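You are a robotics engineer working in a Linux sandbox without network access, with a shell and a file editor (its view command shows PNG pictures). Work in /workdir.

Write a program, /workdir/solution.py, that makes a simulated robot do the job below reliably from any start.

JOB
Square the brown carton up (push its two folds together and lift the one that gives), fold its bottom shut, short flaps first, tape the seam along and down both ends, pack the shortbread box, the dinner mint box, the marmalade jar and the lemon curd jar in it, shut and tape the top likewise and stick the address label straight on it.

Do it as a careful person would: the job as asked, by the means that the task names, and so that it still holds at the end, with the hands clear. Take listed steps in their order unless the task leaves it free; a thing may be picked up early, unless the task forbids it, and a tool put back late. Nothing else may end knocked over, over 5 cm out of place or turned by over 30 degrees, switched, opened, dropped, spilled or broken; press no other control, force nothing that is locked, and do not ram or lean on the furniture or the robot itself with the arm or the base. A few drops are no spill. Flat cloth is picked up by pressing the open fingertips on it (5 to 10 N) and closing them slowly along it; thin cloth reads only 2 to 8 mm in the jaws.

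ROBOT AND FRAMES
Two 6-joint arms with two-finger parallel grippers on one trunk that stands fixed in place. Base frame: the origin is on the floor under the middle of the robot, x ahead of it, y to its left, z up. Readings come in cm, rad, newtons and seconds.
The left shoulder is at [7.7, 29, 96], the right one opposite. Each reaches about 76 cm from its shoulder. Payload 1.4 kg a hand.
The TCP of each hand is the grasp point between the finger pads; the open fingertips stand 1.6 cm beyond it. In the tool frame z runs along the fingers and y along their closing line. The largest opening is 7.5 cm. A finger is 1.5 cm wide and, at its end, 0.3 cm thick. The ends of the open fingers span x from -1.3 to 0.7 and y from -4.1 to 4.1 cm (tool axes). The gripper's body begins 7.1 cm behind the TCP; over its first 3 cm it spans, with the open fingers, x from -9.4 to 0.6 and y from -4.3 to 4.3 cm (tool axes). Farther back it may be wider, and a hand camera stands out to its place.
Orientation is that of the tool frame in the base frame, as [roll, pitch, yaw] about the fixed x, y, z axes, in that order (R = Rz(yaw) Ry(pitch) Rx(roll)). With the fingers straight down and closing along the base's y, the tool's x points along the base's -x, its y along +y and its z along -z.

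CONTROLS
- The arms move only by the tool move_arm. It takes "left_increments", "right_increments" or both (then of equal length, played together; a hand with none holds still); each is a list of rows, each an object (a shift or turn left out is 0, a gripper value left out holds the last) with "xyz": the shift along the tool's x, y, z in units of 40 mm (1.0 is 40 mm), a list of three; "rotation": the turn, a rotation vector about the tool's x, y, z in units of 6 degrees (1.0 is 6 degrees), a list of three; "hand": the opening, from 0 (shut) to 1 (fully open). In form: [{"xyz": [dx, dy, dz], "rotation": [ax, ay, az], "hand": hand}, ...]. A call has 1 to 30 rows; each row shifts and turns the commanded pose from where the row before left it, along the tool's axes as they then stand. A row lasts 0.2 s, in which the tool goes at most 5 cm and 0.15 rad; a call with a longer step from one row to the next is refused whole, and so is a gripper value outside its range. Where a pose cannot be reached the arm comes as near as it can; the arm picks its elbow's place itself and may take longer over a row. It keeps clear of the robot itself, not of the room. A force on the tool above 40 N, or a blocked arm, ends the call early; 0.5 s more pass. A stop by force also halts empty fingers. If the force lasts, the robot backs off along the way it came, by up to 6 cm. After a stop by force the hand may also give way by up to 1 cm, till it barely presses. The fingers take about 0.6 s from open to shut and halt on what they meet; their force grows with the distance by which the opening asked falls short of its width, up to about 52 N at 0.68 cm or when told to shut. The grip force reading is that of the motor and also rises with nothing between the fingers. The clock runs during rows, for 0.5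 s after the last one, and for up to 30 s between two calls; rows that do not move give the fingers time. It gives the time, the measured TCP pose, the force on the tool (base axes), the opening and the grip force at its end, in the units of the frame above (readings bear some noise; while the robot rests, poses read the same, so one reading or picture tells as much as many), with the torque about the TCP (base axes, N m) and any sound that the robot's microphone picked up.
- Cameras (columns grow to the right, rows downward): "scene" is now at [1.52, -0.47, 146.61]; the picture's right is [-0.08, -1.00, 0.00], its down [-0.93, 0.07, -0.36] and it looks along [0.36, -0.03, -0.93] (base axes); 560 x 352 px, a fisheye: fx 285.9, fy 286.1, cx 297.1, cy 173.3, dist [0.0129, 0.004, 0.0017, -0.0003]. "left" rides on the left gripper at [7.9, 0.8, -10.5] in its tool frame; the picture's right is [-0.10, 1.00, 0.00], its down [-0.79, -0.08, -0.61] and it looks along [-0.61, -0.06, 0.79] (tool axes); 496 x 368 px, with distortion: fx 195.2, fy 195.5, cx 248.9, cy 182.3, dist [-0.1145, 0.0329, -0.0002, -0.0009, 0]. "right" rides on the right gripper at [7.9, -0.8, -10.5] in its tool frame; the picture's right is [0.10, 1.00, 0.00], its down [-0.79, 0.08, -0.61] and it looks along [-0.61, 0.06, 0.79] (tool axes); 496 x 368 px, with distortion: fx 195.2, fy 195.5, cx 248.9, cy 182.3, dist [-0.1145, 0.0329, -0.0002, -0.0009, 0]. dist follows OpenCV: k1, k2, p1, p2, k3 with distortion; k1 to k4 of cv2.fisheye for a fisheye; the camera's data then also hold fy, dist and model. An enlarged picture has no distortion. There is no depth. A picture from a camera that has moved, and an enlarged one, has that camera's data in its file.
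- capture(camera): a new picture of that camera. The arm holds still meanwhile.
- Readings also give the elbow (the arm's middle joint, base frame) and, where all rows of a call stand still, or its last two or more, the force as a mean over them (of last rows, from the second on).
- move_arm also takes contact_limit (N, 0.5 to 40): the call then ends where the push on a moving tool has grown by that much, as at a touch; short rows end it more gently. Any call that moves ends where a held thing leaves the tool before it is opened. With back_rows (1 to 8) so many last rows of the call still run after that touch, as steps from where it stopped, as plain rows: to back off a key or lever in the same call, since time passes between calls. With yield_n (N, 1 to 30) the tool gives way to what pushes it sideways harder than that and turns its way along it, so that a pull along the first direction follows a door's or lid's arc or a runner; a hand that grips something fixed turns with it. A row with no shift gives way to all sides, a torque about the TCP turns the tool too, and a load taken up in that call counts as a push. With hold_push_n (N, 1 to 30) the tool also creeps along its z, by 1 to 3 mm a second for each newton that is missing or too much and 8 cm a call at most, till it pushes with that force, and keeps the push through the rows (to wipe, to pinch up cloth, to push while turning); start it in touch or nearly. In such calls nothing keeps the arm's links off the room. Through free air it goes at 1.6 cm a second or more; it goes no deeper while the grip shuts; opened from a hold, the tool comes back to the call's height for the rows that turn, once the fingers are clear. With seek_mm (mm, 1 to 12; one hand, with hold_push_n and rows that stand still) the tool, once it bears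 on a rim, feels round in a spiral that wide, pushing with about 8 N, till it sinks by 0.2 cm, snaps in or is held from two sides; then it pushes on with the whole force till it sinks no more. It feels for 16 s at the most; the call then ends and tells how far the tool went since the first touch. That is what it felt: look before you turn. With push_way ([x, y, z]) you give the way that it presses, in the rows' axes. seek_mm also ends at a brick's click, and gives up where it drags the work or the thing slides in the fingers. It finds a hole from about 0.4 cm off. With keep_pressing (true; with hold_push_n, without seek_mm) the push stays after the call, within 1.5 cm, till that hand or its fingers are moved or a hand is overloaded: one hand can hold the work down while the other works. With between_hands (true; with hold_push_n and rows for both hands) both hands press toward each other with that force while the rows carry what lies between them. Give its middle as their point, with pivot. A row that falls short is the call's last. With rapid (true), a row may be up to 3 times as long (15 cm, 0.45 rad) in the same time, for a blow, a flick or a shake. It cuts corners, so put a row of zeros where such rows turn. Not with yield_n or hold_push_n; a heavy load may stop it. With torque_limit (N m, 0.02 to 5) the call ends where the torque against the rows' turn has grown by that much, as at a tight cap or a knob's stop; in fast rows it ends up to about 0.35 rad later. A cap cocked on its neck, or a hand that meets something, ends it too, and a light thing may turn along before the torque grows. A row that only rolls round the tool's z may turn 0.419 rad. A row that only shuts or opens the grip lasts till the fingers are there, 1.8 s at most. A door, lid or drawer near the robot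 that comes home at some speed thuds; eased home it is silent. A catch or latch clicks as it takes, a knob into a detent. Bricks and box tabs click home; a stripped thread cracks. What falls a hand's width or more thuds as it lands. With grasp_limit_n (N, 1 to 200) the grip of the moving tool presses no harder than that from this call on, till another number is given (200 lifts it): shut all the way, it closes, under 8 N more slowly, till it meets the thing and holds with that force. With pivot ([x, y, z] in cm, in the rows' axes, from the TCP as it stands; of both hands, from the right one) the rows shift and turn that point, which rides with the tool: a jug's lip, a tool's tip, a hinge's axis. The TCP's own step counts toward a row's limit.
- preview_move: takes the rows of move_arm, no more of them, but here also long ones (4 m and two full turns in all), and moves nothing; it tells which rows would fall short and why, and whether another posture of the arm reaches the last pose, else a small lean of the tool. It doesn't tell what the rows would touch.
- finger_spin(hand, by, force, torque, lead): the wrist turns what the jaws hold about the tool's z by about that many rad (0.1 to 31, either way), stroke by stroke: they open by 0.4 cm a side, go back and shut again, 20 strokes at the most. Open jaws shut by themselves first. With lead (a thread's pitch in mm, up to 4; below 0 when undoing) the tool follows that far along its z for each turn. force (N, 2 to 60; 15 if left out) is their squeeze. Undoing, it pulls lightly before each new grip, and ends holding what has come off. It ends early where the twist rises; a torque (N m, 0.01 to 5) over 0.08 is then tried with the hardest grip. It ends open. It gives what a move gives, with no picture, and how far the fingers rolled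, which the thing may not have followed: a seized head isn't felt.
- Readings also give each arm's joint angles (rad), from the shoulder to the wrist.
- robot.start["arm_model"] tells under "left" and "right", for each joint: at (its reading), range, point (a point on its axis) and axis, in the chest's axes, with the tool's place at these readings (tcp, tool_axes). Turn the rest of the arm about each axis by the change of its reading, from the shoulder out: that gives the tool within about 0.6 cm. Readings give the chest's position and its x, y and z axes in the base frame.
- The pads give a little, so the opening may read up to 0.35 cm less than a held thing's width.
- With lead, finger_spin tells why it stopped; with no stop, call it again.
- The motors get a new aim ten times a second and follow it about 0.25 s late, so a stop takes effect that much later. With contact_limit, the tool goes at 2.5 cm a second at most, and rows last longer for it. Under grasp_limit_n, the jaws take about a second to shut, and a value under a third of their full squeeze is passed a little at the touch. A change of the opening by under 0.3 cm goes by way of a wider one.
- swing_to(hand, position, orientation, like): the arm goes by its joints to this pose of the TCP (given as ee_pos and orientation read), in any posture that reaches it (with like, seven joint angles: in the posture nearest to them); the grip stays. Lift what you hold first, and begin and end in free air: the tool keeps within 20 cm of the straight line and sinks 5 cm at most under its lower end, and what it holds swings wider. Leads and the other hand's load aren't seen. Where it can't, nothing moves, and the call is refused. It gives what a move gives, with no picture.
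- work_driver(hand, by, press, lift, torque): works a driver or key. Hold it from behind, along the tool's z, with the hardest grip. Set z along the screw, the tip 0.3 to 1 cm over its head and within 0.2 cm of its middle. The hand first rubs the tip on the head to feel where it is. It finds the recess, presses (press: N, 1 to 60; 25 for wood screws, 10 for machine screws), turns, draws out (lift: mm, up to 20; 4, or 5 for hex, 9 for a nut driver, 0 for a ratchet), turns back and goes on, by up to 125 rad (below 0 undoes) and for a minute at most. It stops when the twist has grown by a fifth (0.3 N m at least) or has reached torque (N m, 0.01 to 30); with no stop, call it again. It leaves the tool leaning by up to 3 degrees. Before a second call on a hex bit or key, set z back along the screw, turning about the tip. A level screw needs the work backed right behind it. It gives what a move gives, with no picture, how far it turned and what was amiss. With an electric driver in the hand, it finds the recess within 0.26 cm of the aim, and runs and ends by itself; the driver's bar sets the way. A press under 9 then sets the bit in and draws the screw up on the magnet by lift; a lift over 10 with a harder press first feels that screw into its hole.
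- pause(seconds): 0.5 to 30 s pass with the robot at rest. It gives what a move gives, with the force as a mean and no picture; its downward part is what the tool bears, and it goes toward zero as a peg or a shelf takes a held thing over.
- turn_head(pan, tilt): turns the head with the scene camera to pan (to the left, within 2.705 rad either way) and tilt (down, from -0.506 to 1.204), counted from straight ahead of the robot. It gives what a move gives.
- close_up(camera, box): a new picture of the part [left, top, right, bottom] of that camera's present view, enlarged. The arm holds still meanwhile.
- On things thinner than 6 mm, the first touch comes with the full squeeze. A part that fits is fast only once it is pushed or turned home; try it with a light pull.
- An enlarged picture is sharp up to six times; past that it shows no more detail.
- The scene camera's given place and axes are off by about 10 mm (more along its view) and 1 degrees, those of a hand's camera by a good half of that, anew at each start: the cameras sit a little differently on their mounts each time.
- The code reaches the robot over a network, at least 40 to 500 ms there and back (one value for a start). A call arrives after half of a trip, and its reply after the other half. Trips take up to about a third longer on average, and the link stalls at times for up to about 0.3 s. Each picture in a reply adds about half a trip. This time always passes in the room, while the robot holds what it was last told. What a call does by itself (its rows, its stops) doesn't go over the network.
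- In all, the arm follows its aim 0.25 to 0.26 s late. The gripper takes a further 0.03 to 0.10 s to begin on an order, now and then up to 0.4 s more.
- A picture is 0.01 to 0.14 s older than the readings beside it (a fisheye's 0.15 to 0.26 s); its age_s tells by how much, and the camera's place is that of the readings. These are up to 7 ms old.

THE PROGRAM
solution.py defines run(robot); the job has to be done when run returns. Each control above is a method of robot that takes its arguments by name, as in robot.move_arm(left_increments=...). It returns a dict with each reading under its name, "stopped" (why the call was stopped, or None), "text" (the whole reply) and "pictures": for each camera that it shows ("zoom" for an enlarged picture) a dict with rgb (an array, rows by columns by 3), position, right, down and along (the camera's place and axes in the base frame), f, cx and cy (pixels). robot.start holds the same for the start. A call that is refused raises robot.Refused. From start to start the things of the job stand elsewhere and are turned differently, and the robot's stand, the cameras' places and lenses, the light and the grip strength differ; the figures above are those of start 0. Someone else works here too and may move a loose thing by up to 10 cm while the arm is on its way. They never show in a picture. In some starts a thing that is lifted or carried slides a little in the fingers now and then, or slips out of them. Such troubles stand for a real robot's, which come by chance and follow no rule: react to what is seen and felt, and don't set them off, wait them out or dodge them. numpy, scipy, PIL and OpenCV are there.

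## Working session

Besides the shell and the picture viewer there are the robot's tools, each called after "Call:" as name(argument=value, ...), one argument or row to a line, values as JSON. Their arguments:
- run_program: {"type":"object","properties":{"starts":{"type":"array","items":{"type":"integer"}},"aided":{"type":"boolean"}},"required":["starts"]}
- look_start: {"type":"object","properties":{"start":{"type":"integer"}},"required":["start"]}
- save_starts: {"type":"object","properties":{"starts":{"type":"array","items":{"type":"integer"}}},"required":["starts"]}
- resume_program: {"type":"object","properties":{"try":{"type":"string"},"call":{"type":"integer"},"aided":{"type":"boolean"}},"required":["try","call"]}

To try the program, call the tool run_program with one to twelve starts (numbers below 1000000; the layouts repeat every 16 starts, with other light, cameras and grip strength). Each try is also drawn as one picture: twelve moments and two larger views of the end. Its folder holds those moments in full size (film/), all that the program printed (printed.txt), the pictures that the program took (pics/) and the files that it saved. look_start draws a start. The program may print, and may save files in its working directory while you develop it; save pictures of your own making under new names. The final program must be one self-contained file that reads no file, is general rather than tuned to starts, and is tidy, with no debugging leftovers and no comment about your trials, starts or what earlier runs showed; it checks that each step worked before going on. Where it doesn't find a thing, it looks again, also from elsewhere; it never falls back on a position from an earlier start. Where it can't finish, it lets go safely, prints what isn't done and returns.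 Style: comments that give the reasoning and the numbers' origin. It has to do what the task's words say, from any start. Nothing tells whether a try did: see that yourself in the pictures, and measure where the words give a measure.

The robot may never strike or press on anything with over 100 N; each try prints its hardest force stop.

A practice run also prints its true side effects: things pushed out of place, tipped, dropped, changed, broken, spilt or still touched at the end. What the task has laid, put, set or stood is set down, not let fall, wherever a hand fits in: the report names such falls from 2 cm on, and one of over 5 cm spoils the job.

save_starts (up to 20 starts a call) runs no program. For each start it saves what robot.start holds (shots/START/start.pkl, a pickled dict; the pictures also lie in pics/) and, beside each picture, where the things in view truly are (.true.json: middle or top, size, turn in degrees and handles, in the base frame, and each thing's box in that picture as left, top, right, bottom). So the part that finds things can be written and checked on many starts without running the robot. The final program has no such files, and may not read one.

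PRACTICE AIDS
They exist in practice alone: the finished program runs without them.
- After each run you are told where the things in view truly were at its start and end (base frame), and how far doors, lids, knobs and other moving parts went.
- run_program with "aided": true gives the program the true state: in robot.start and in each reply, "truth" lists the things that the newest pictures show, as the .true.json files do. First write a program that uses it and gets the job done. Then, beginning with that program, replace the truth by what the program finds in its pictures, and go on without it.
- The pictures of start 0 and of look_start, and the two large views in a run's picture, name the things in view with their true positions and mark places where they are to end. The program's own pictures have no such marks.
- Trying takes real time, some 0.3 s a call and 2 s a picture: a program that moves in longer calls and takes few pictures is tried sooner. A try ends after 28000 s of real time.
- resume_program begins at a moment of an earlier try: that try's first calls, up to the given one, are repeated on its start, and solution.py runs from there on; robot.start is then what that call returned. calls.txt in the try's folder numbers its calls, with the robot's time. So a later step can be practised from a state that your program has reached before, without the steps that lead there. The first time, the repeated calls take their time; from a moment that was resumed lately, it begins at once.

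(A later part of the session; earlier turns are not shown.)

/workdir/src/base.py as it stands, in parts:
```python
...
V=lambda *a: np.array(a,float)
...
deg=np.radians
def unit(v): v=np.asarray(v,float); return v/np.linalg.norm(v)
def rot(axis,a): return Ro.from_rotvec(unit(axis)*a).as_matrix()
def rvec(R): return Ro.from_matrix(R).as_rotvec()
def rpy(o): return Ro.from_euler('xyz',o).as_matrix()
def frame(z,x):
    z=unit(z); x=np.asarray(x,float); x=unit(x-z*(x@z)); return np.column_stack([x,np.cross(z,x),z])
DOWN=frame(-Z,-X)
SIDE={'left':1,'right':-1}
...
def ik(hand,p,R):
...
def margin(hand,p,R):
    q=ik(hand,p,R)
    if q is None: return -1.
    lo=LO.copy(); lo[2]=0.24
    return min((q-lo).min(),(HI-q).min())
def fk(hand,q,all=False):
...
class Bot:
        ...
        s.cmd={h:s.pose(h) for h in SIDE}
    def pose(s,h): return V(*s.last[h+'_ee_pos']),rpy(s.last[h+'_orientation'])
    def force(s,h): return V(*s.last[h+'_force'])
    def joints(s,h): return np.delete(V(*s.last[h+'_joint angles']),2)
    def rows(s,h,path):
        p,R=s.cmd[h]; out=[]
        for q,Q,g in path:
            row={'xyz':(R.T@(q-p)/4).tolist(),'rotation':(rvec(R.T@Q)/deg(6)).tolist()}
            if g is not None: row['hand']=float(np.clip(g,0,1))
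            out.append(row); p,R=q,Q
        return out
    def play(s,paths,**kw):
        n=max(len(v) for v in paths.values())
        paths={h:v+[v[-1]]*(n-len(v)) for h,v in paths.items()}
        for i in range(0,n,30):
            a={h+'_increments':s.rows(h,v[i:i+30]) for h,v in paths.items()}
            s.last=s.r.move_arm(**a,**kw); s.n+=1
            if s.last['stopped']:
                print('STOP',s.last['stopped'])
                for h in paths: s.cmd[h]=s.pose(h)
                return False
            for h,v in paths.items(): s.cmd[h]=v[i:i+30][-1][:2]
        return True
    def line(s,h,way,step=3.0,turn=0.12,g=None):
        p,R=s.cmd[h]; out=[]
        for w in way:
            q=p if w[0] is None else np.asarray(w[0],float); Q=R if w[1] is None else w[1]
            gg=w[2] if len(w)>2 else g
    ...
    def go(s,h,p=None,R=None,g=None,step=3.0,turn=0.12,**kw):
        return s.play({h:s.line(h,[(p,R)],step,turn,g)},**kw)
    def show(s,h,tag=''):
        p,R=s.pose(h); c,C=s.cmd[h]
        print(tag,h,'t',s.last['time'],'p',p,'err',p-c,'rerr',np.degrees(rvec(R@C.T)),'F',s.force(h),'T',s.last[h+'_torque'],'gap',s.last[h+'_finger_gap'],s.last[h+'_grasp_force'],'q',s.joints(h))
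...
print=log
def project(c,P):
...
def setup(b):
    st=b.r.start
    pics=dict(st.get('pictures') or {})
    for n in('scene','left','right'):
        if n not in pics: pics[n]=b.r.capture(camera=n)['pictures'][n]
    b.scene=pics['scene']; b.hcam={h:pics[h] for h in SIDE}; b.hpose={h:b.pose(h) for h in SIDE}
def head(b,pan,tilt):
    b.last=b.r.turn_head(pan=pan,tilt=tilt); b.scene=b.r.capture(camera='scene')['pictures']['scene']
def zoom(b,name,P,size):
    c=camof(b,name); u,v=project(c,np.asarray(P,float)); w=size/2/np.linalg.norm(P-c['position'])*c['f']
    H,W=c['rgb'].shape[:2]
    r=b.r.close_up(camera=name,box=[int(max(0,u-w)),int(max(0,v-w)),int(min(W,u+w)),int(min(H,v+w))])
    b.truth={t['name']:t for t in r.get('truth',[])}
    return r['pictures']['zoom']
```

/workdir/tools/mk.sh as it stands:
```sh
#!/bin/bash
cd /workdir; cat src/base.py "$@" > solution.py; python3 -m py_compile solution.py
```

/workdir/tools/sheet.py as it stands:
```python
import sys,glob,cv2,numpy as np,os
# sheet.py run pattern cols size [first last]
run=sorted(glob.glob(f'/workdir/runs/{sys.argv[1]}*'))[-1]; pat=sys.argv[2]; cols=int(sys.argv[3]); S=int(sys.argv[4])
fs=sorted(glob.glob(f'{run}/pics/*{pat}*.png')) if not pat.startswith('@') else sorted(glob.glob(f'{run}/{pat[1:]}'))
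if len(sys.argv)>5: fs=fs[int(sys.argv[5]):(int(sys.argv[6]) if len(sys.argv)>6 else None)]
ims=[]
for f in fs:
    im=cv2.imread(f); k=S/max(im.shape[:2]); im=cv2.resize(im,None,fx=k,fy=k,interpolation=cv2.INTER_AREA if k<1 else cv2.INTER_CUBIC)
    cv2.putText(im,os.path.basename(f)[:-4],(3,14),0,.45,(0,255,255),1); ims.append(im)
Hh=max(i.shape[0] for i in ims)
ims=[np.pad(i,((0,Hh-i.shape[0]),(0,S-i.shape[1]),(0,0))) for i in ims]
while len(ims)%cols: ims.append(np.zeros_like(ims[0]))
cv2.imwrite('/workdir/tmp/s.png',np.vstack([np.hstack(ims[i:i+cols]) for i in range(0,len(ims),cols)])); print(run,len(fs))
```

View /workdir/tmp/s.png

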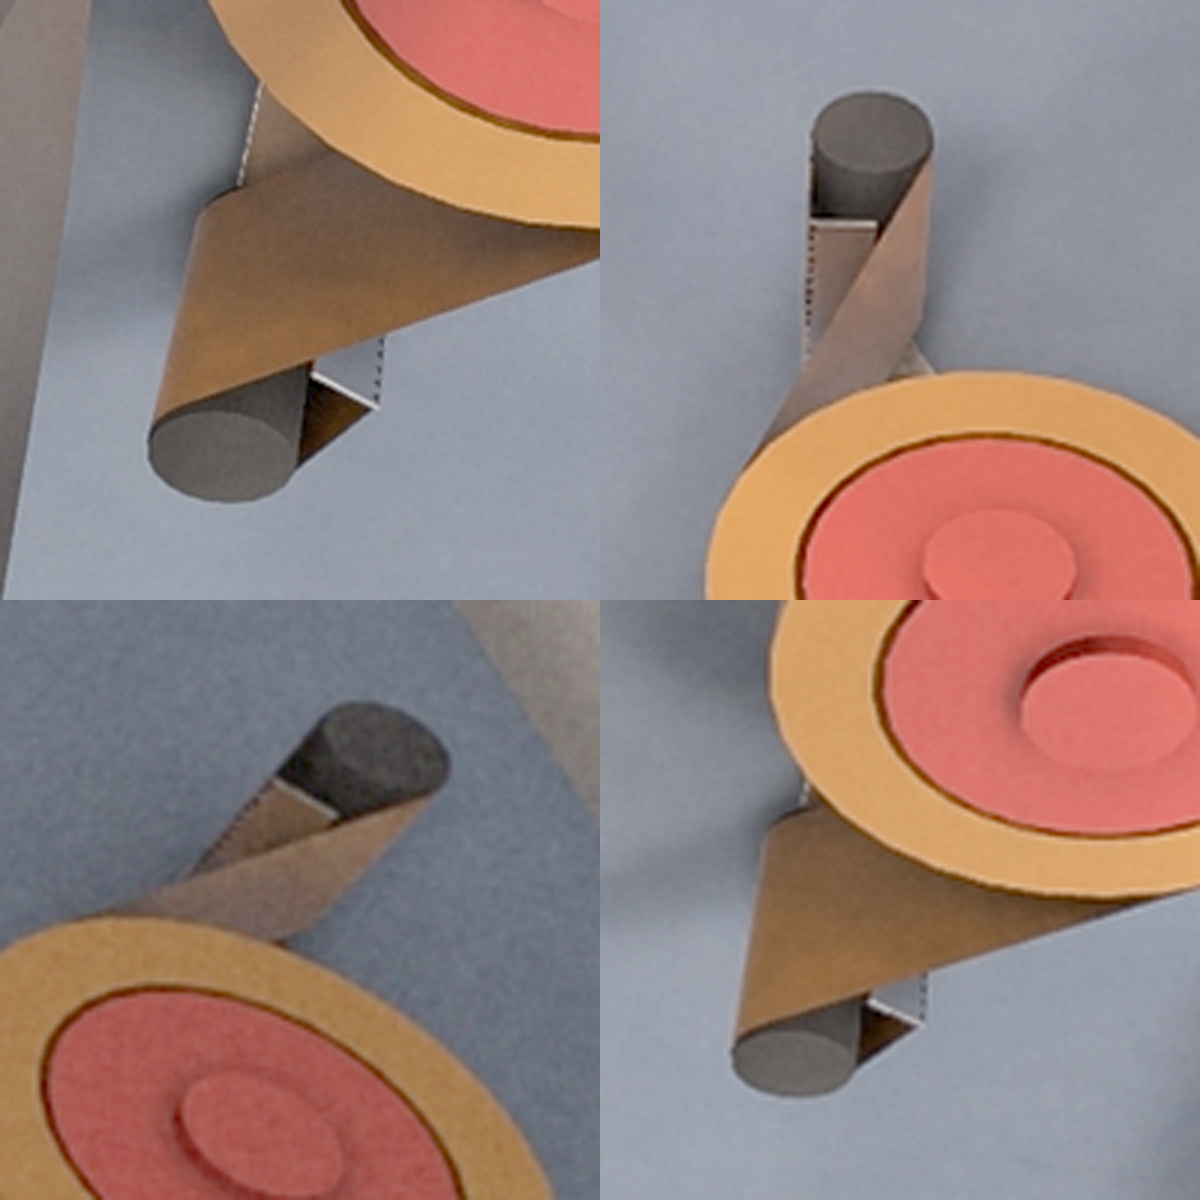

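```bash
cd /workdir; python3 - <<'E'
s=open('src/base.py').read()
s=s.replace("""        for i in range(0,n,30):
            a={""","""        for h,v in paths.items():
            m=[margin(h,p,R) for p,R,g in v]
            if min(m)<0.02:
                k=int(np.argmin(m)); raise RuntimeError(f'unreachable {h} row {k}/{len(v)} {v[k][0]} {ik(h,*v[k][:2])}')
        for i in range(0,n,30):
            a={""")
s=s.replace("""            if s.last['stopped']:
                print('STOP',s.last['stopped'])""","""            short=[l for l in s.last['text'].split('\\n') if 'short by' in l or 'out of reach' in l]
            if s.last['stopped'] or short:
                print('STOP',s.last['stopped'],short)""")
s+='''
def truth(b,pat=''):
    return {t['name']:t for t in b.last.get('truth',[]) if pat in t['name']}
def ctruth(ts):
    if isinstance(ts,dict): ts=ts.values()
    o=[]
    for t in ts:
        n=t['name']
        if n=='brown carton': o.append(f"C{t['centre']} y{t['yaw']} t{t['tilt']}")
        elif n.startswith('brown carton') and 'now' in t: o.append(''.join(w[:2] for w in n.split()[2:])+f"={t['now']:.0f}")
    return ' '.join(sorted(o))
def both(b,L,Rr,step=3.0,turn=0.12,**kw):
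    """way points of equal count for both hands, played in step"""
    P={'left':[],'right':[]}; cur={h:b.cmd[h] for h in SIDE}
    for wl,wr in zip(L,Rr):
        w={'left':wl,'right':wr}; n=1; e={}
        for h in SIDE:
            p,R=cur[h]; q=p if w[h][0] is None else np.asarray(w[h][0],float); Q=R if w[h][1] is None else w[h][1]
            v=rvec(Q@R.T); e[h]=(q,Q,v); n=max(n,int(np.ceil(max(np.linalg.norm(q-p)/step,np.linalg.norm(v)/turn))))
        for h in SIDE:
            p,R=cur[h]; q,Q,v=e[h]; g=w[h][2] if len(w[h])>2 else None
            P[h]+=[(p+(q-p)*k/n,Ro.from_rotvec(v*k/n).as_matrix()@R,g) for k in range(1,n+1)]; cur[h]=(q,Q)
    return b.play(P,**kw)
def sync(b,h,p,R):
    b.last=b.r.swing_to(hand=h,position=list(map(float,p)),orientation=Ro.from_matrix(R).as_euler('xyz').tolist()); b.cmd[h]=(np.array(p,float),R)
'''
open('src/base.py','w').write(s)
E
cat > exp/e3.py <<'E'
def run(robot):
    b=Bot(robot); setup(b)
    head(b,0,1.0)
    sync(b,'left',V(30,25,98),DOWN); b.show('left','sync'); print(b.last['text'])
    # gripper shape
    Rf=rot(Y,deg(-50))@DOWN
    b.go('right',V(42,-8,100),rot(Z,deg(50))@rot(Y,deg(-110))@DOWN); zoom(b,'scene',b.pose('right')[0]-8*b.pose('right')[1][:,2],30)
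    b.go('right',g=0); zoom(b,'scene',b.pose('right')[0]-8*b.pose('right')[1][:,2],30)
    b.go('right',None,b.cmd['right'][1]@rot(Z,deg(-80))); zoom(b,'scene',b.pose('right')[0]-8*b.pose('right')[1][:,2],30)
    O=V(42.5,0,74)
    RL=rot(X,deg(-10))@DOWN; RR=rot(X,deg(45))@DOWN
    tip=lambda p,R,y=0: p-R@V(0,y,1.6)
    both(b,[(tip(O+V(0,13.5,8),RL,-3.9),RL,1),(tip(O+V(0,13.5,-.3),RL,-3.9),RL,1)],[(tip(O+V(0,-31.5,8),RR),RR,0),(tip(O+V(0,-31.5,-.3),RR),RR,0)])
    b.show('left');b.show('right')
    zoom(b,'scene',O+V(0,-8,5),70); print(ctruth(b.truth))
    both(b,[(tip(O+V(0,12,-.3),RL,-3.9),RL,1)],[(tip(O+V(0,-26,-.3),RR),RR,0)],step=1)
    b.show('left');b.show('right'); print(ctruth(truth(b)))
    zoom(b,'scene',O+V(0,-8,5),70); print(ctruth(b.truth))
    for a in [15,30,45,60,75,90]:
        p=O+V(0,-12-14*np.cos(deg(a)),14*np.sin(deg(a)))
        b.go('right',tip(p,RR),RR,step=1.5)
        b.show('left');b.show('right'); print(a,ctruth(truth(b)))
        if a in(30,60,90): zoom(b,'scene',O+V(0,-8,5),70); print(ctruth(b.truth))
    for a in [75,60,45]:
        p=O+V(0,-12-14*np.cos(deg(a)),14*np.sin(deg(a)))
        b.go('right',tip(p,RR),RR,step=1.5)
        b.show('right'); print(a,ctruth(truth(b)))
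    zoom(b,'scene',O+V(0,-8,5),70); print(ctruth(b.truth))
E
tools/mk.sh exp/e3.py
cat > tools/dry.py <<'E'
# dry run: perfect arm, no world; only checks reach and syntax
import sys,pickle,importlib.util,numpy as np,os
os.chdir('/workdir/tmp')
sp=importlib.util.spec_from_file_location('sol','/workdir/solution.py'); S=importlib.util.module_from_spec(sp); sp.loader.exec_module(S)
from scipy.spatial.transform import Rotation as Ro
class Fake:
    class Refused(Exception): pass
    def __init__(s,n):
        s.start=pickle.load(open(f'/workdir/shots/{n}/start.pkl','rb')); s.st=dict(s.start); s.t=0; s.calls=0
        import json
        s.st['truth']=s.start['truth']=json.load(open(f'/workdir/shots/{n}/pics/000_scene.true.json'))['things']
    def rep(s): s.calls+=1; s.st['time']=round(s.t,1); s.st['text']=''; return dict(s.st)
    def move_arm(s,**k):
        for h in('left','right'):
            p=np.array(s.st[h+'_ee_pos']);R=S.rpy(s.st[h+'_orientation'])
            rows=k.get(h+'_increments',[])
            for r in rows:
                assert np.linalg.norm(r.get('xyz',[0]))*4<=5.001 and np.linalg.norm(r.get('rotation',[0]))*np.radians(6)<=.1501
                p=p+R@np.array(r.get('xyz',[0,0,0]))*4; R=R@Ro.from_rotvec(np.array(r.get('rotation',[0,0,0]))*np.radians(6)).as_matrix()
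            s.st[h+'_ee_pos']=p.tolist(); s.st[h+'_orientation']=Ro.from_matrix(R).as_euler('xyz').tolist()
            if rows: n=len(rows); s.st[h+'_joint angles']=np.insert(S.ik(h,p,R),2,0).tolist()
        s.t+=n*.2+.8; return s.rep()
    def swing_to(s,hand,position,orientation,like=None):
        s.st[hand+'_ee_pos']=position; s.st[hand+'_orientation']=orientation; assert S.margin(hand,np.array(position),S.rpy(orientation))>0; return s.rep()
    def turn_head(s,**k): return s.rep()
    def pause(s,**k): return s.rep()
    def capture(s,camera): return {'pictures':{camera:s.start['pictures'][camera]},'truth':s.st['truth']}
    def close_up(s,camera,box): return {'pictures':{'zoom':s.start['pictures'][camera]},'truth':s.st['truth']}
f=Fake(int(sys.argv[1])); S.run(f); print('dry ok',round(f.t),'s',f.calls,'calls')
E
python3 tools/dry.py 6
```

```text
Traceback (most recent call last):
  File "/workdir/tools/dry.py", line 29, in <module>
    f=Fake(int(sys.argv[1])); S.run(f); print('dry ok',round(f.t),'s',f.calls,'calls')
                              ~~~~~^^^
  File "/workdir/solution.py", line 159, in run
    b.go('right',V(42,-8,100),rot(Z,deg(50))@rot(Y,deg(-110))@DOWN); zoom(b,'scene',b.pose('right')[0]-8*b.pose('right')[1][:,2],30)
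    ~~~~^^^^^^^^^^^^^^^^^^^^^^^^^^^^^^^^^^^^^^^^^^^^^^^^^^^^^^^^^^^
  File "/workdir/solution.py", line 86, in go
    return s.play({h:s.line(h,[(p,R)],step,turn,g)},**kw)
           ~~~~~~^^^^^^^^^^^^^^^^^^^^^^^^^^^^^^^^^^^^^^^^
  File "/workdir/solution.py", line 65, in play
    k=int(np.argmin(m)); raise RuntimeError(f'unreachable {h} row {k}/{len(v)} {v[k][0]} {ik(h,*v[k][:2])}')
                         ^^^^^^^^^^^^^^^^^^^^^^^^^^^^^^^^^^^^^^^^^^^^^^^^^^^^^^^^^^^^^^^^^^^^^^^^^^^^^^^^^^^
RuntimeError: unreachable right row 17/18 [ 42.  -8. 100.] [ 0.34  0.44  2.68 -1.95  1.07  0.2 ]
```

```bash
cd /workdir; sed -i "s/V(42,-8,100),rot(Z,deg(50))@rot(Y,deg(-110))@DOWN/V(48,-5,105),rot(Z,deg(50))@rot(Y,deg(-85))@DOWN/" exp/e3.py
cat >> src/base.py <<'E'
def jline(h,a,b_,g=None,step=3.5,turn=0.13):
    qa,qb=ik(h,*a),ik(h,*b_)
    if qb is None: raise RuntimeError(f'unreachable {h} {b_[0]}')
    n=1
    while True:
        P=[fk(h,qa+(qb-qa)*k/n) for k in range(n+1)]
        if all(np.linalg.norm(u[0]-v[0])<=step and np.linalg.norm(rvec(u[1].T@v[1]))<=turn for u,v in zip(P,P[1:])): return [(p,R,g) for p,R in P[1:]]
        n+=1
def jgo(b,h,p,R,g=None,**kw): return b.play({h:jline(h,b.cmd[h],(np.asarray(p,float),R),g)},**kw)
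E
tools/mk.sh exp/e3.py; python3 tools/dry.py 6
```

```text
dry ok 29 s 16 calls
```

Call:
run_program(
  starts=[6],
  aided=true,
)

```text
start 6: the program ran to its end; ended at 30 s after 26 calls; force stops 0; side effects: gift curd is still touched; picture: runs/006_start6/film.png
truly, at the start (base frame, cm): brown carton middle [42.5, 0.0, 74.2], turned -90.0 degrees; shortbread box middle [60.8, 22.1, 75.8], turned -116.0 degrees; brown carton inside top [38.0, 0.0, 82.8], turned -90.0 degrees; dinner mint box middle [62.2, 9.3, 75.5], turned -116.0 degrees; marmalade jar middle [32.8, 25.0, 77.0], turned 98.0 degrees; lemon curd jar middle [50.6, 20.5, 77.0], turned 170.0 degrees; address label middle [63.5, -23.5, 81.5], turned -90.0 degrees; brown carton back bottom flap middle [33.1, -17.0, 75.2], turned to 0.0 degrees (shut 90.0, open 0.0); brown carton front bottom flap middle [33.1, 0.0, 74.2], turned to 0.0 degrees (shut 90.0, open 0.0); brown carton back wall middle [42.5, -17.0, 75.2], turned to 178.0 degrees (shut 90.0, open 0.0); brown carton left bottom flap middle [33.5, 3.5, 74.9], turned to 0.0 degrees (shut 90.0, open 0.0); brown carton left wall middle [42.5, 3.5, 74.9], turned to 2.0 degrees (shut 90.0, open 0.0); microwave timer dial middle [53.0, 46.6, 100.7], turned to 0.0 degrees (shut 0.0, open 300.0); brown carton back top flap middle [51.9, -17.0, 75.2], turned to 0.0 degrees (shut 90.0, open 0.0); microwave power dial middle [53.0, 46.6, 110.4], turned to 180.0 degrees (shut 0.0, open 180.0); brown carton front top flap middle [51.9, 0.0, 74.2], turned to 0.0 degrees (shut 90.0, open 0.0)
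truly, at the end (base frame, cm): brown carton middle [42.5, 0.0, 74.2], turned -90.0 degrees; shortbread box middle [60.8, 22.1, 75.8], turned -116.0 degrees; brown carton inside top [38.0, 0.0, 82.8], turned -90.0 degrees; dinner mint box middle [62.2, 9.3, 75.5], turned -116.0 degrees; marmalade jar middle [32.8, 25.0, 77.0], turned 98.0 degrees; lemon curd jar middle [50.6, 20.4, 77.0], turned 170.0 degrees; address label middle [63.5, -23.5, 81.5], turned -90.0 degrees; brown carton right wall middle [42.5, -20.5, 74.5], turned to 2.0 degrees (shut 90.0, open 0.0); brown carton back wall middle [42.5, -17.0, 75.2], turned to 178.0 degrees (shut 90.0, open 0.0); brown carton right bottom flap middle [33.5, -20.5, 74.5], turned to -0.0 degrees (shut 90.0, open 0.0); brown carton left wall middle [42.5, 3.5, 74.9], turned to 2.0 degrees (shut 90.0, open 0.0); brown carton back bottom flap middle [33.1, -17.0, 75.2], turned to 0.0 degrees (shut 90.0, open 0.0); brown carton back top flap middle [51.9, -17.0, 75.2], turned to 0.0 degrees (shut 90.0, open 0.0); brown carton left top flap middle [51.5, 3.5, 74.9], turned to 0.0 degrees (shut 90.0, open 0.0); brown carton left bottom flap middle [33.5, 3.5, 74.9], turned to 0.0 degrees (shut 90.0, open 0.0); red tape gun middle [48.0, -38.0, 76.9], turned 7.0 degrees
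truly, parts that move: brown carton back bottom flap turns from 90 (shut) to 0 (open) degrees: 0 at the start, 0 to 0 on the way, 0 at the end; brown carton front bottom flap turns from 90 (shut) to 0 (open) degrees: 0 at the start, 0 to 0 on the way, 0 at the end; brown carton back wall turns from 90 (shut) to 0 (open) degrees: 178 at the start, 178 to 178 on the way, 178 at the end; brown carton left bottom flap turns from 90 (shut) to 0 (open) degrees: 0 at the start, 0 to 0 on the way, 0 at the end; brown carton left wall turns from 90 (shut) to 0 (open) degrees: 2 at the start, 2 to 2 on the way, 2 at the end; microwave timer dial turns from 0 (shut) to 300 (open) degrees: 0 at the start, 0 to 0 on the way, 0 at the end; brown carton back top flap turns from 90 (shut) to 0 (open) degrees: 0 at the start, 0 to 0 on the way, 0 at the end; microwave power dial turns from 0 (shut) to 180 (open) degrees: 180 at the start, 180 to 180 on the way, 180 at the end
```

```bash
cd /workdir; cat runs/006*/log.txt | grep -v '^left_\|^right_\|^chest\|^head'; python3 tools/sheet.py 006 zoom 3 500
```

```text
sync left t 2.7 p [30.08 24.97 97.78] err [ 0.08 -0.03 -0.22] rerr [-0.09  0.29  0.09] F [-0.6  0.7 -1.6] T [-0.06, -0.08, -0.05] gap 7.49 0.1 q [0.17 0.07 1.76 1.31 1.57 0.17]
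time: 2.7
 left t 16.8 p [42.68 17.64 76.12] err [0.18 0.02 1.52] rerr [ 0.11 -0.52 -0.02] F [-2.4  0.8  9.1] T [0.44, -0.09, -0.07] gap 7.49 0.0 q [0.23 0.8  1.62 0.67 1.41 0.23]
 right t 16.8 p [ 43.14 -32.16  77.69] err [0.64 0.47 2.86] rerr [ 1.1  -1.61 -0.08] F [-7.5  2.3 11.4] T [-0.64, -0.65, -0.04] gap 0.0 35.6 q [-0.33  1.02  1.36  1.07  0.81 -0.46]
C[42.5, 0.0, 74.2] y-90.0 t0 babofl=0 batofl=0 bawa=178 frbofl=0 frtofl=0 lebofl=0 letofl=0 lewa=2
 left t 18.7 p [42.68 17.33 76.01] err [0.18 1.21 1.41] rerr [ 2.12 -0.39  0.79] F [-3.1  3.2  6.2] T [0.23, -0.05, 0.04] gap 7.49 0.2 q [0.25 0.81 1.6  0.69 1.44 0.26]
 right t 18.7 p [ 44.59 -27.85  77.16] err [ 2.09 -0.72  2.33] rerr [ 0.65 -5.39 -0.97] F [-0.8 -1.4  8.6] T [-0.63, -0.67, -0.26] gap 0.0 35.9 q [-0.23  0.95  1.5   0.82  0.78 -0.31]
C[42.5, 0.0, 74.2] y-90.0 t0 babofl=0 batofl=0 bawa=178 frbofl=0 frtofl=0 lebofl=0 letofl=0 lewa=2
C[42.5, 0.0, 74.2] y-90.0 t0 babofl=0 batofl=0 bawa=178 frbofl=0 frtofl=0 lebofl=0 letofl=0 lewa=2
 left t 20.1 p [42.67 17.33 76.01] err [0.17 1.21 1.41] rerr [ 2.12 -0.27  0.78] F [-3.2  3.1  8.2] T [0.24, -0.09, 0.08] gap 7.49 0.1 q [0.25 0.81 1.6  0.69 1.44 0.26]
 right t 20.1 p [ 42.61 -26.64  78.62] err [ 0.11  0.01 -0.13] rerr [ 0.58 -0.4  -0.2 ] F [ 3.3 -1.6 -3. ] T [0.07, -0.08, 0.0] gap 0.0 36.1 q [-0.21  0.91  1.53  0.9   0.79 -0.29]
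15 C[42.5, 0.0, 74.2] y-90.0 t0 babofl=0 batofl=0 bawa=178 frbofl=0 frtofl=0 lebofl=0 letofl=0 lewa=2
 left t 21.2 p [42.67 17.33 76.01] err [0.17 1.21 1.41] rerr [ 2.12 -0.27  0.78] F [-3.1  4.   7.1] T [0.19, -0.07, 0.07] gap 7.49 0.1 q [0.25 0.81 1.6  0.69 1.44 0.26]
 right t 21.2 p [ 42.57 -25.23  82.  ] err [ 0.07  0.03 -0.13] rerr [ 0.41 -0.17 -0.21] F [ 6.6 -3.2 -3.6] T [0.02, 0.0, 0.05] gap 0.0 35.3 q [-0.17  0.81  1.55  0.95  0.79 -0.24]
30 C[42.5, 0.0, 74.2] y-90.0 t0 babofl=0 batofl=0 bawa=178 frbofl=0 frtofl=0 lebofl=0 letofl=0 lewa=2
C[42.5, 0.0, 74.2] y-90.0 t0 babofl=0 batofl=0 bawa=178 frbofl=0 frtofl=0 lebofl=0 letofl=0 lewa=2
 left t 22.8 p [42.67 17.33 76.01] err [0.17 1.21 1.41] rerr [ 2.18 -0.27  0.78] F [-2.1  4.   7.1] T [0.22, -0.08, 0.03] gap 7.49 0.2 q [0.25 0.81 1.6  0.69 1.44 0.26]
 right t 22.8 p [ 42.47 -23.2   84.78] err [-0.03 -0.17 -0.25] rerr [ 0.07  0.11 -0.21] F [-6.2  1.8  0. ] T [-0.08, -0.02, -0.02] gap 0.0 35.8 q [-0.12  0.73  1.56  0.96  0.79 -0.17]
45 C[42.5, 0.0, 74.2] y-90.0 t0 babofl=0 batofl=0 bawa=178 frbofl=0 frtofl=0 lebofl=0 letofl=0 lewa=2
 left t 23.9 p [42.67 17.33 76.01] err [0.17 1.21 1.41] rerr [ 2.18 -0.27  0.78] F [-2.8  3.6  7.1] T [0.16, -0.06, 0.05] gap 7.49 0.1 q [0.25 0.81 1.6  0.69 1.44 0.26]
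 right t 23.9 p [ 42.45 -20.24  86.89] err [-0.05 -0.11 -0.37] rerr [-0.22  0.4   0.02] F [ 3.4 -1.9 -0.3] T [-0.04, 0.03, 0.03] gap 0.0 36.5 q [-0.05  0.67  1.57  0.95  0.79 -0.07]
60 C[42.5, 0.0, 74.2] y-90.0 t0 babofl=0 batofl=0 bawa=178 frbofl=0 frtofl=0 lebofl=0 letofl=0 lewa=2
C[42.5, 0.0, 74.2] y-90.0 t0 babofl=0 batofl=0 bawa=178 frbofl=0 frtofl=0 lebofl=0 letofl=0 lewa=2
 left t 25.2 p [42.67 17.33 76.01] err [0.17 1.21 1.41] rerr [ 2.18 -0.27  0.78] F [-2.7  2.9  8.7] T [0.17, -0.1, 0.06] gap 7.49 0.1 q [0.25 0.81 1.6  0.69 1.44 0.26]
 right t 25.2 p [ 42.42 -16.81  88.41] err [-0.08 -0.06 -0.24] rerr [-0.22  0.4   0.02] F [ 3.7 -2.  -0.1] T [0.0, 0.01, 0.04] gap 0.0 35.8 q [0.04 0.63 1.58 0.9  0.79 0.05]
75 C[42.5, 0.0, 74.2] y-90.0 t0 babofl=0 batofl=0 bawa=178 frbofl=0 frtofl=0 lebofl=0 letofl=0 lewa=2
 left t 26.4 p [42.67 17.33 76.01] err [0.17 1.21 1.41] rerr [ 2.18 -0.27  0.78] F [-2.   2.7  8. ] T [0.25, -0.05, 0.04] gap 7.49 0.1 q [0.25 0.81 1.6  0.69 1.44 0.26]
 right t 26.4 p [ 42.38 -13.15  88.99] err [-0.12 -0.02 -0.14] rerr [0.18 0.52 0.09] F [ 2.8 -0.1  0.5] T [0.03, -0.02, 0.05] gap 0.0 35.9 q [0.12 0.61 1.6  0.82 0.79 0.17]
90 C[42.5, 0.0, 74.2] y-90.0 t0 babofl=0 batofl=0 bawa=178 frbofl=0 frtofl=0 lebofl=0 letofl=0 lewa=2
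C[42.5, 0.0, 74.2] y-90.0 t0 babofl=0 batofl=0 bawa=178 frbofl=0 frtofl=0 lebofl=0 letofl=0 lewa=2
 right t 27.8 p [ 42.45 -16.6   88.69] err [-0.05  0.15  0.04] rerr [-0.22  0.   -0.03] F [-4.1  0.8 -0.1] T [-0.03, -0.02, -0.02] gap 0.0 36.1 q [0.04 0.62 1.59 0.9  0.79 0.06]
75 C[42.5, 0.0, 74.2] y-90.0 t0 babofl=0 batofl=0 bawa=178 frbofl=0 frtofl=0 lebofl=0 letofl=0 lewa=2
 right t 28.9 p [ 42.43 -19.92  87.29] err [-0.07  0.21  0.03] rerr [-0.28 -0.    0.09] F [-4.1  2.   0.3] T [-0.03, -0.02, -0.04] gap 0.0 35.6 q [-0.04  0.66  1.57  0.95  0.79 -0.06]
60 C[42.5, 0.0, 74.2] y-90.0 t0 babofl=0 batofl=0 bawa=178 frbofl=0 frtofl=0 lebofl=0 letofl=0 lewa=2
 right t 30.1 p [ 42.37 -22.75  85.08] err [-0.13  0.28  0.05] rerr [-0.1  -0.    0.09] F [-3.9  2.3  0.6] T [-0.01, -0.01, 0.0] gap 0.0 35.5 q [-0.11  0.72  1.57  0.96  0.79 -0.15]
45 C[42.5, 0.0, 74.2] y-90.0 t0 babofl=0 batofl=0 bawa=178 frbofl=0 frtofl=0 lebofl=0 letofl=0 lewa=2
C[42.5, 0.0, 74.2] y-90.0 t0 babofl=0 batofl=0 bawa=178 frbofl=0 frtofl=0 lebofl=0 letofl=0 lewa=2
/workdir/runs/006_start6 9
```

View /workdir/tmp/s.png

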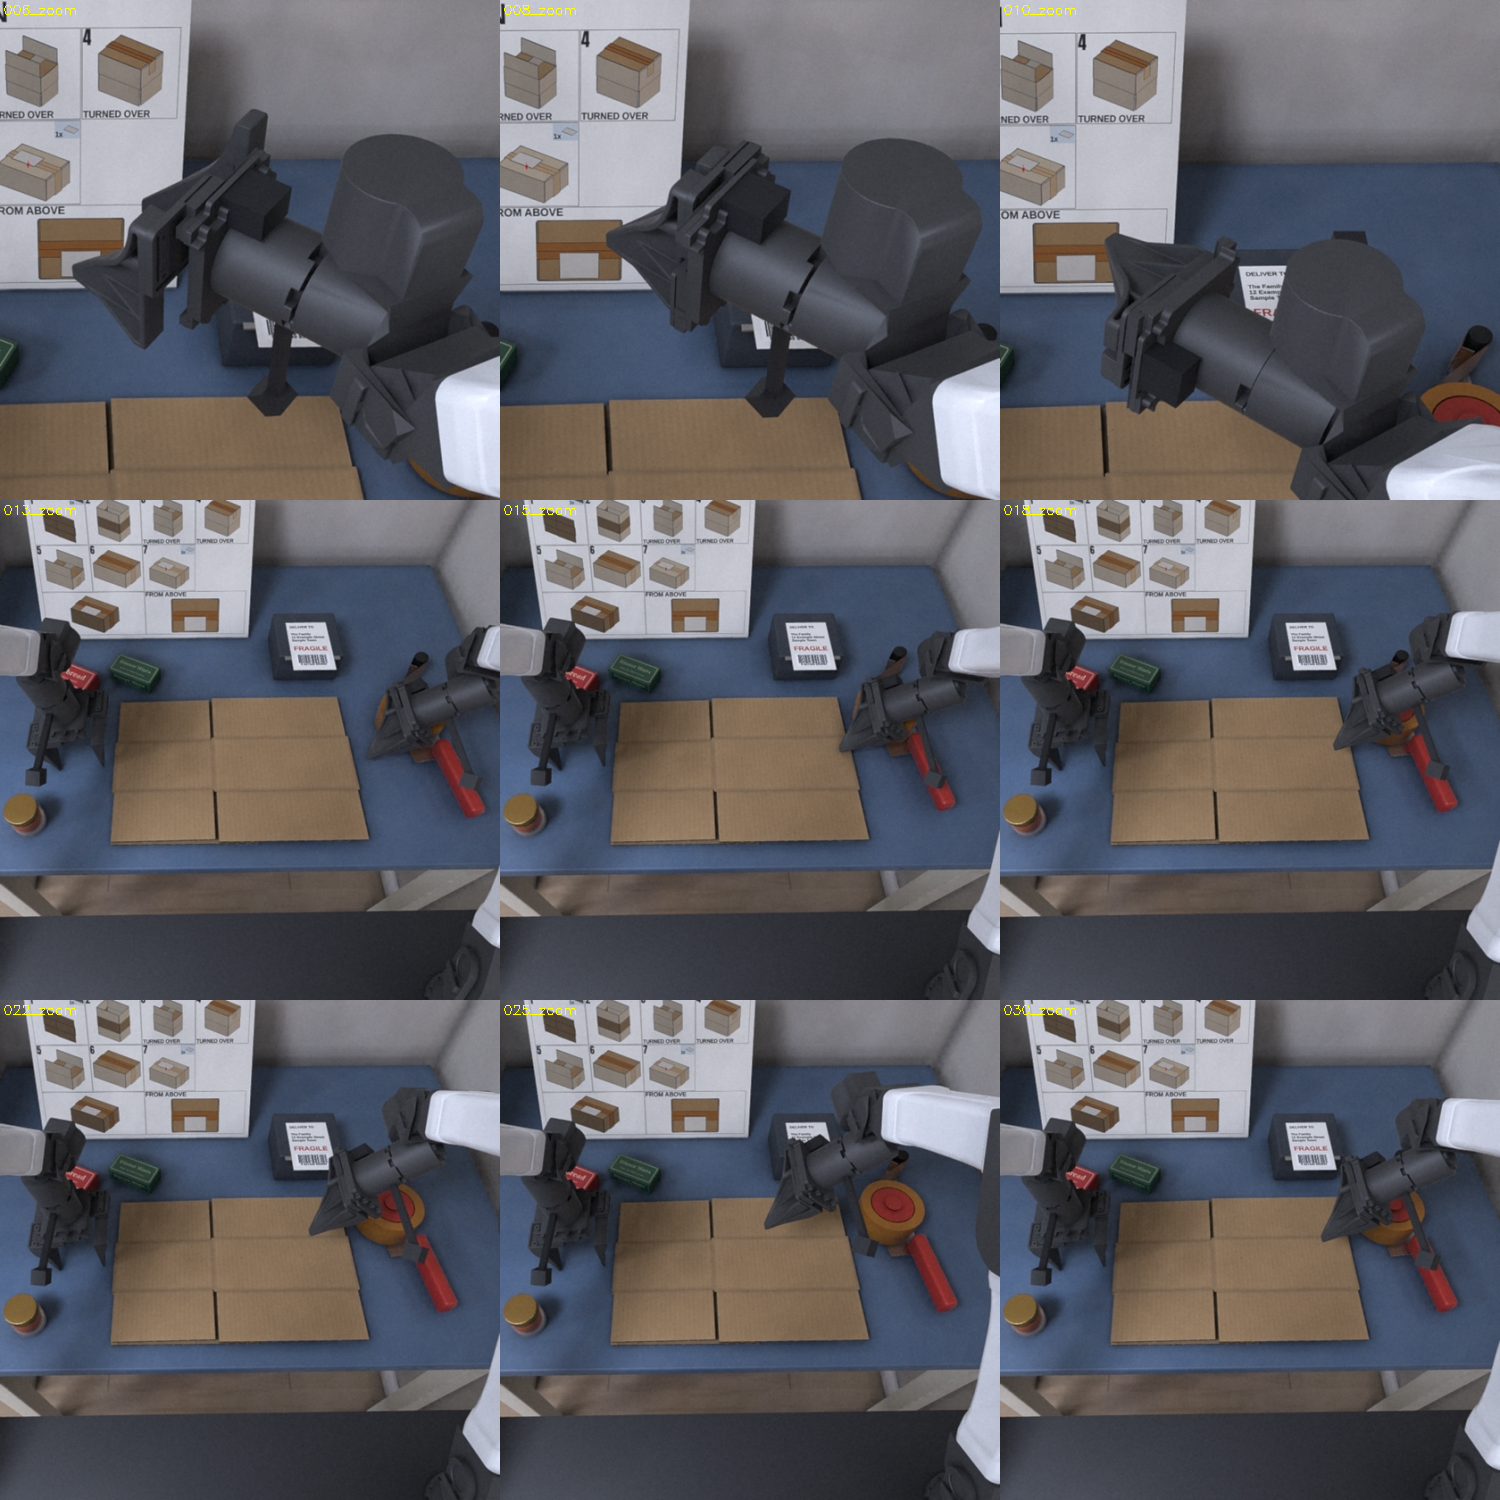

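```bash
cd /workdir; cat > exp/e4.py <<'E'
def grid(b,h,z,ax,name):
    im=np.ascontiguousarray(z['rgb'][:,:,::-1]); im=(255*(im/255.)**.6).astype(np.uint8); im=cv2.resize(im,None,fx=1.5,fy=1.5)
    p,R=b.pose(h)
    a=[X,Y][ax]; o=[0*X,-2*X][ax]
    for u in range(-12,13,2):
        for w in range(-22,5,2):
            q=project(z,p+R@(o+a*u+Z*w))*1.5
            cv2.circle(im,(int(q[0]),int(q[1])),3 if u==0 or w==0 else 1,(0,255,0) if (u%10==0 or w%10==0) else (0,255,255),-1)
    cv2.imwrite(name+'.png',im)
def run(robot):
    b=Bot(robot); setup(b); h='right'
    head(b,0,0.95)
    p=V(44,-2,98); v=unit(p-b.scene['position'])
    zt=unit(np.cross(np.cross(v,V(.5,.8,-.3)),v))
    R=frame(zt,v); print(ik(h,p,R))
    jgo(b,h,p,R); grid(b,h,zoom(b,'scene',p-8*zt,32),1,'a_open')
    b.go(h,g=0); grid(b,h,zoom(b,'scene',p-8*zt,32),1,'b_shut')
    R=R@rot(Z,deg(-90)); jgo(b,h,p,R); grid(b,h,zoom(b,'scene',p-8*zt,32),0,'c_side')
    R=R@rot(Z,deg(180)); jgo(b,h,p,R,g=1); grid(b,h,zoom(b,'scene',p-8*zt,32),0,'d_side')
E
tools/mk.sh exp/e4.py; python3 tools/dry.py 5; cat tmp/log.txt
```

```text
[ 0.35  0.5   2.36 -1.54  0.54 -0.49]Traceback (most recent call last):
  File "/workdir/tools/dry.py", line 29, in <module>
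    f=Fake(int(sys.argv[1])); S.run(f); print('dry ok',round(f.t),'s',f.calls,'calls')
                              ~~~~~^^^
  File "/workdir/solution.py", line 177, in run
    jgo(b,h,p,R); grid(b,h,zoom(b,'scene',p-8*zt,32),1,'a_open')
    ~~~^^^^^^^^^
  File "/workdir/solution.py", line 161, in jgo
    def jgo(b,h,p,R,g=None,**kw): return b.play({h:jline(h,b.cmd[h],(np.asarray(p,float),R),g)},**kw)
                                         ~~~~~~^^^^^^^^^^^^^^^^^^^^^^^^^^^^^^^^^^^^^^^^^^^^^^^^^^^^^^
  File "/workdir/solution.py", line 65, in play
    k=int(np.argmin(m)); raise RuntimeError(f'unreachable {h} row {k}/{len(v)} {v[k][0]} {ik(h,*v[k][:2])}')
                         ^^^^^^^^^^^^^^^^^^^^^^^^^^^^^^^^^^^^^^^^^^^^^^^^^^^^^^^^^^^^^^^^^^^^^^^^^^^^^^^^^^^
RuntimeError: unreachable right row 24/25 [44. -2. 98.] [ 0.35  0.5   2.36 -1.54  0.54 -0.49]
```

```bash
cd /workdir; sed -i 's/p=V(44,-2,98)/p=V(52,-4,96)/; s/V(.5,.8,-.3)/V(.3,.8,-.3)/' exp/e4.py; tools/mk.sh exp/e4.py; python3 tools/dry.py 5; cat tmp/log.txt
```

```text
[ 0.22  0.62  1.92 -0.85  0.26 -0.9 ]Traceback (most recent call last):
  File "/workdir/tools/dry.py", line 29, in <module>
    f=Fake(int(sys.argv[1])); S.run(f); print('dry ok',round(f.t),'s',f.calls,'calls')
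                              ~~~~~^^^
  File "/workdir/solution.py", line 179, in run
    R=R@rot(Z,deg(-90)); jgo(b,h,p,R); grid(b,h,zoom(b,'scene',p-8*zt,32),0,'c_side')
                         ~~~^^^^^^^^^
  File "/workdir/solution.py", line 161, in jgo
    def jgo(b,h,p,R,g=None,**kw): return b.play({h:jline(h,b.cmd[h],(np.asarray(p,float),R),g)},**kw)
                                         ~~~~~~^^^^^^^^^^^^^^^^^^^^^^^^^^^^^^^^^^^^^^^^^^^^^^^^^^^^^^
  File "/workdir/solution.py", line 65, in play
    k=int(np.argmin(m)); raise RuntimeError(f'unreachable {h} row {k}/{len(v)} {v[k][0]} {ik(h,*v[k][:2])}')
                         ^^^^^^^^^^^^^^^^^^^^^^^^^^^^^^^^^^^^^^^^^^^^^^^^^^^^^^^^^^^^^^^^^^^^^^^^^^^^^^^^^^^
RuntimeError: unreachable right row 12/13 [52. -4. 96.] [ 0.22  0.8   1.94 -1.04  0.25 -2.48]
```

```bash
cd /workdir; sed -i 's/R=R@rot(Z,deg(-90)); jgo/R=R@rot(Z,deg(90)); jgo/; /deg(180)/d' exp/e4.py; cat >> exp/e4.py <<'E'
    b.go(h,g=1); grid(b,h,zoom(b,'scene',p-8*zt,32),0,'d_side')
E
tools/mk.sh exp/e4.py; python3 tools/dry.py 5; cat tmp/log.txt
```

```text
dry ok 11 s 5 calls
[ 0.22  0.62  1.92 -0.85  0.26 -0.9 ]
```

Call:
run_program(
  starts=[5],
  aided=true,
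)

```text
start 5: the program ran to its end; ended at 13 s after 10 calls; force stops 0; side effects: none; picture: runs/007_start5/film.png
truly, at the start (base frame, cm): brown carton middle [40.7, -13.1, 74.2], turned -108.0 degrees; shortbread box middle [57.0, 5.1, 75.8], turned -64.0 degrees; brown carton inside top [36.5, -11.7, 82.8], turned -108.0 degrees; dinner mint box middle [59.6, -24.6, 75.5], turned 108.0 degrees; marmalade jar middle [31.9, 11.4, 77.0], turned 9.0 degrees; lemon curd jar middle [45.8, 7.7, 77.0], turned -3.0 degrees; address label middle [58.1, -38.3, 81.5], turned -103.0 degrees; microwave timer dial middle [48.0, 31.6, 100.7], turned to 0.0 degrees (shut 0.0, open 300.0); microwave power dial middle [48.0, 31.6, 110.4], turned to 180.0 degrees (shut 0.0, open 180.0); microwave door middle [50.8, 54.6, 105.1], turned to 0.0 degrees (shut 0.0, open 100.0); brown carton right bottom flap middle [25.8, -29.7, 74.5], turned to -0.0 degrees (shut 90.0, open 0.0); brown carton right wall middle [34.3, -32.6, 74.5], turned to 2.0 degrees (shut 90.0, open 0.0); brown carton back bottom flap middle [26.5, -26.3, 75.2], turned to 0.0 degrees (shut 90.0, open 0.0); red tape gun middle [44.4, -57.5, 76.9], turned -8.0 degrees; brown carton back wall middle [35.4, -29.2, 75.2], turned to 178.0 degrees (shut 90.0, open 0.0); top sink unit drawer middle [54.6, 54.5, 78.8], slid to 0.0 (shut 0.0, open 47.5)
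truly, at the end (base frame, cm): brown carton middle [40.7, -13.1, 74.2], turned -108.0 degrees; shortbread box middle [57.0, 5.1, 75.8], turned -64.0 degrees; brown carton inside top [36.5, -11.7, 82.8], turned -108.0 degrees; dinner mint box middle [59.6, -24.6, 75.5], turned 108.0 degrees; marmalade jar middle [31.9, 11.4, 77.0], turned 9.0 degrees; lemon curd jar middle [45.8, 7.7, 77.0], turned -3.0 degrees; address label middle [58.1, -38.3, 81.5], turned -103.0 degrees; microwave timer dial middle [48.0, 31.6, 100.7], turned to 0.0 degrees (shut 0.0, open 300.0); brown carton left top flap middle [50.4, -12.6, 74.9], turned to 0.0 degrees (shut 90.0, open 0.0); microwave power dial middle [48.0, 31.6, 110.4], turned to 180.0 degrees (shut 0.0, open 180.0); brown carton left wall middle [41.8, -9.7, 74.9], turned to 2.0 degrees (shut 90.0, open 0.0); brown carton front top flap middle [49.7, -16.0, 74.2], turned to 0.0 degrees (shut 90.0, open 0.0); microwave door middle [50.8, 54.6, 105.1], turned to 0.0 degrees (shut 0.0, open 100.0); leaflet middle [75.2, -8.5, 87.3], turned -88.0 degrees; brown carton left bottom flap middle [33.3, -6.9, 74.9], turned to 0.0 degrees (shut 90.0, open 0.0); brown carton front bottom flap middle [31.8, -10.1, 74.2], turned to 0.0 degrees (shut 90.0, open 0.0)
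truly, parts that move: microwave timer dial turns from 0 (shut) to 300 (open) degrees: 0 at the start, 0 to 0 on the way, 0 at the end; microwave power dial turns from 0 (shut) to 180 (open) degrees: 180 at the start, 180 to 180 on the way, 180 at the end; microwave door turns from 0 (shut) to 100 (open) degrees: 0 at the start, 0 to 0 on the way, 0 at the end; brown carton right bottom flap turns from 90 (shut) to 0 (open) degrees: -0 at the start, -0 to -0 on the way, -0 at the end; brown carton right wall turns from 90 (shut) to 0 (open) degrees: 2 at the start, 2 to 2 on the way, 2 at the end; brown carton back bottom flap turns from 90 (shut) to 0 (open) degrees: 0 at the start, 0 to 0 on the way, 0 at the end; brown carton back wall turns from 90 (shut) to 0 (open) degrees: 178 at the start, 178 to 178 on the way, 178 at the end; top sink unit drawer slides from 0 (shut) to 475 (open) mm: 0 at the start, 0 to 0 on the way, 0 at the end
```

```bash
cd /workdir; python3 tools/sheet.py 007 '@[a-d]_*.png' 2 700
```

```text
/workdir/runs/007_start5 4
```

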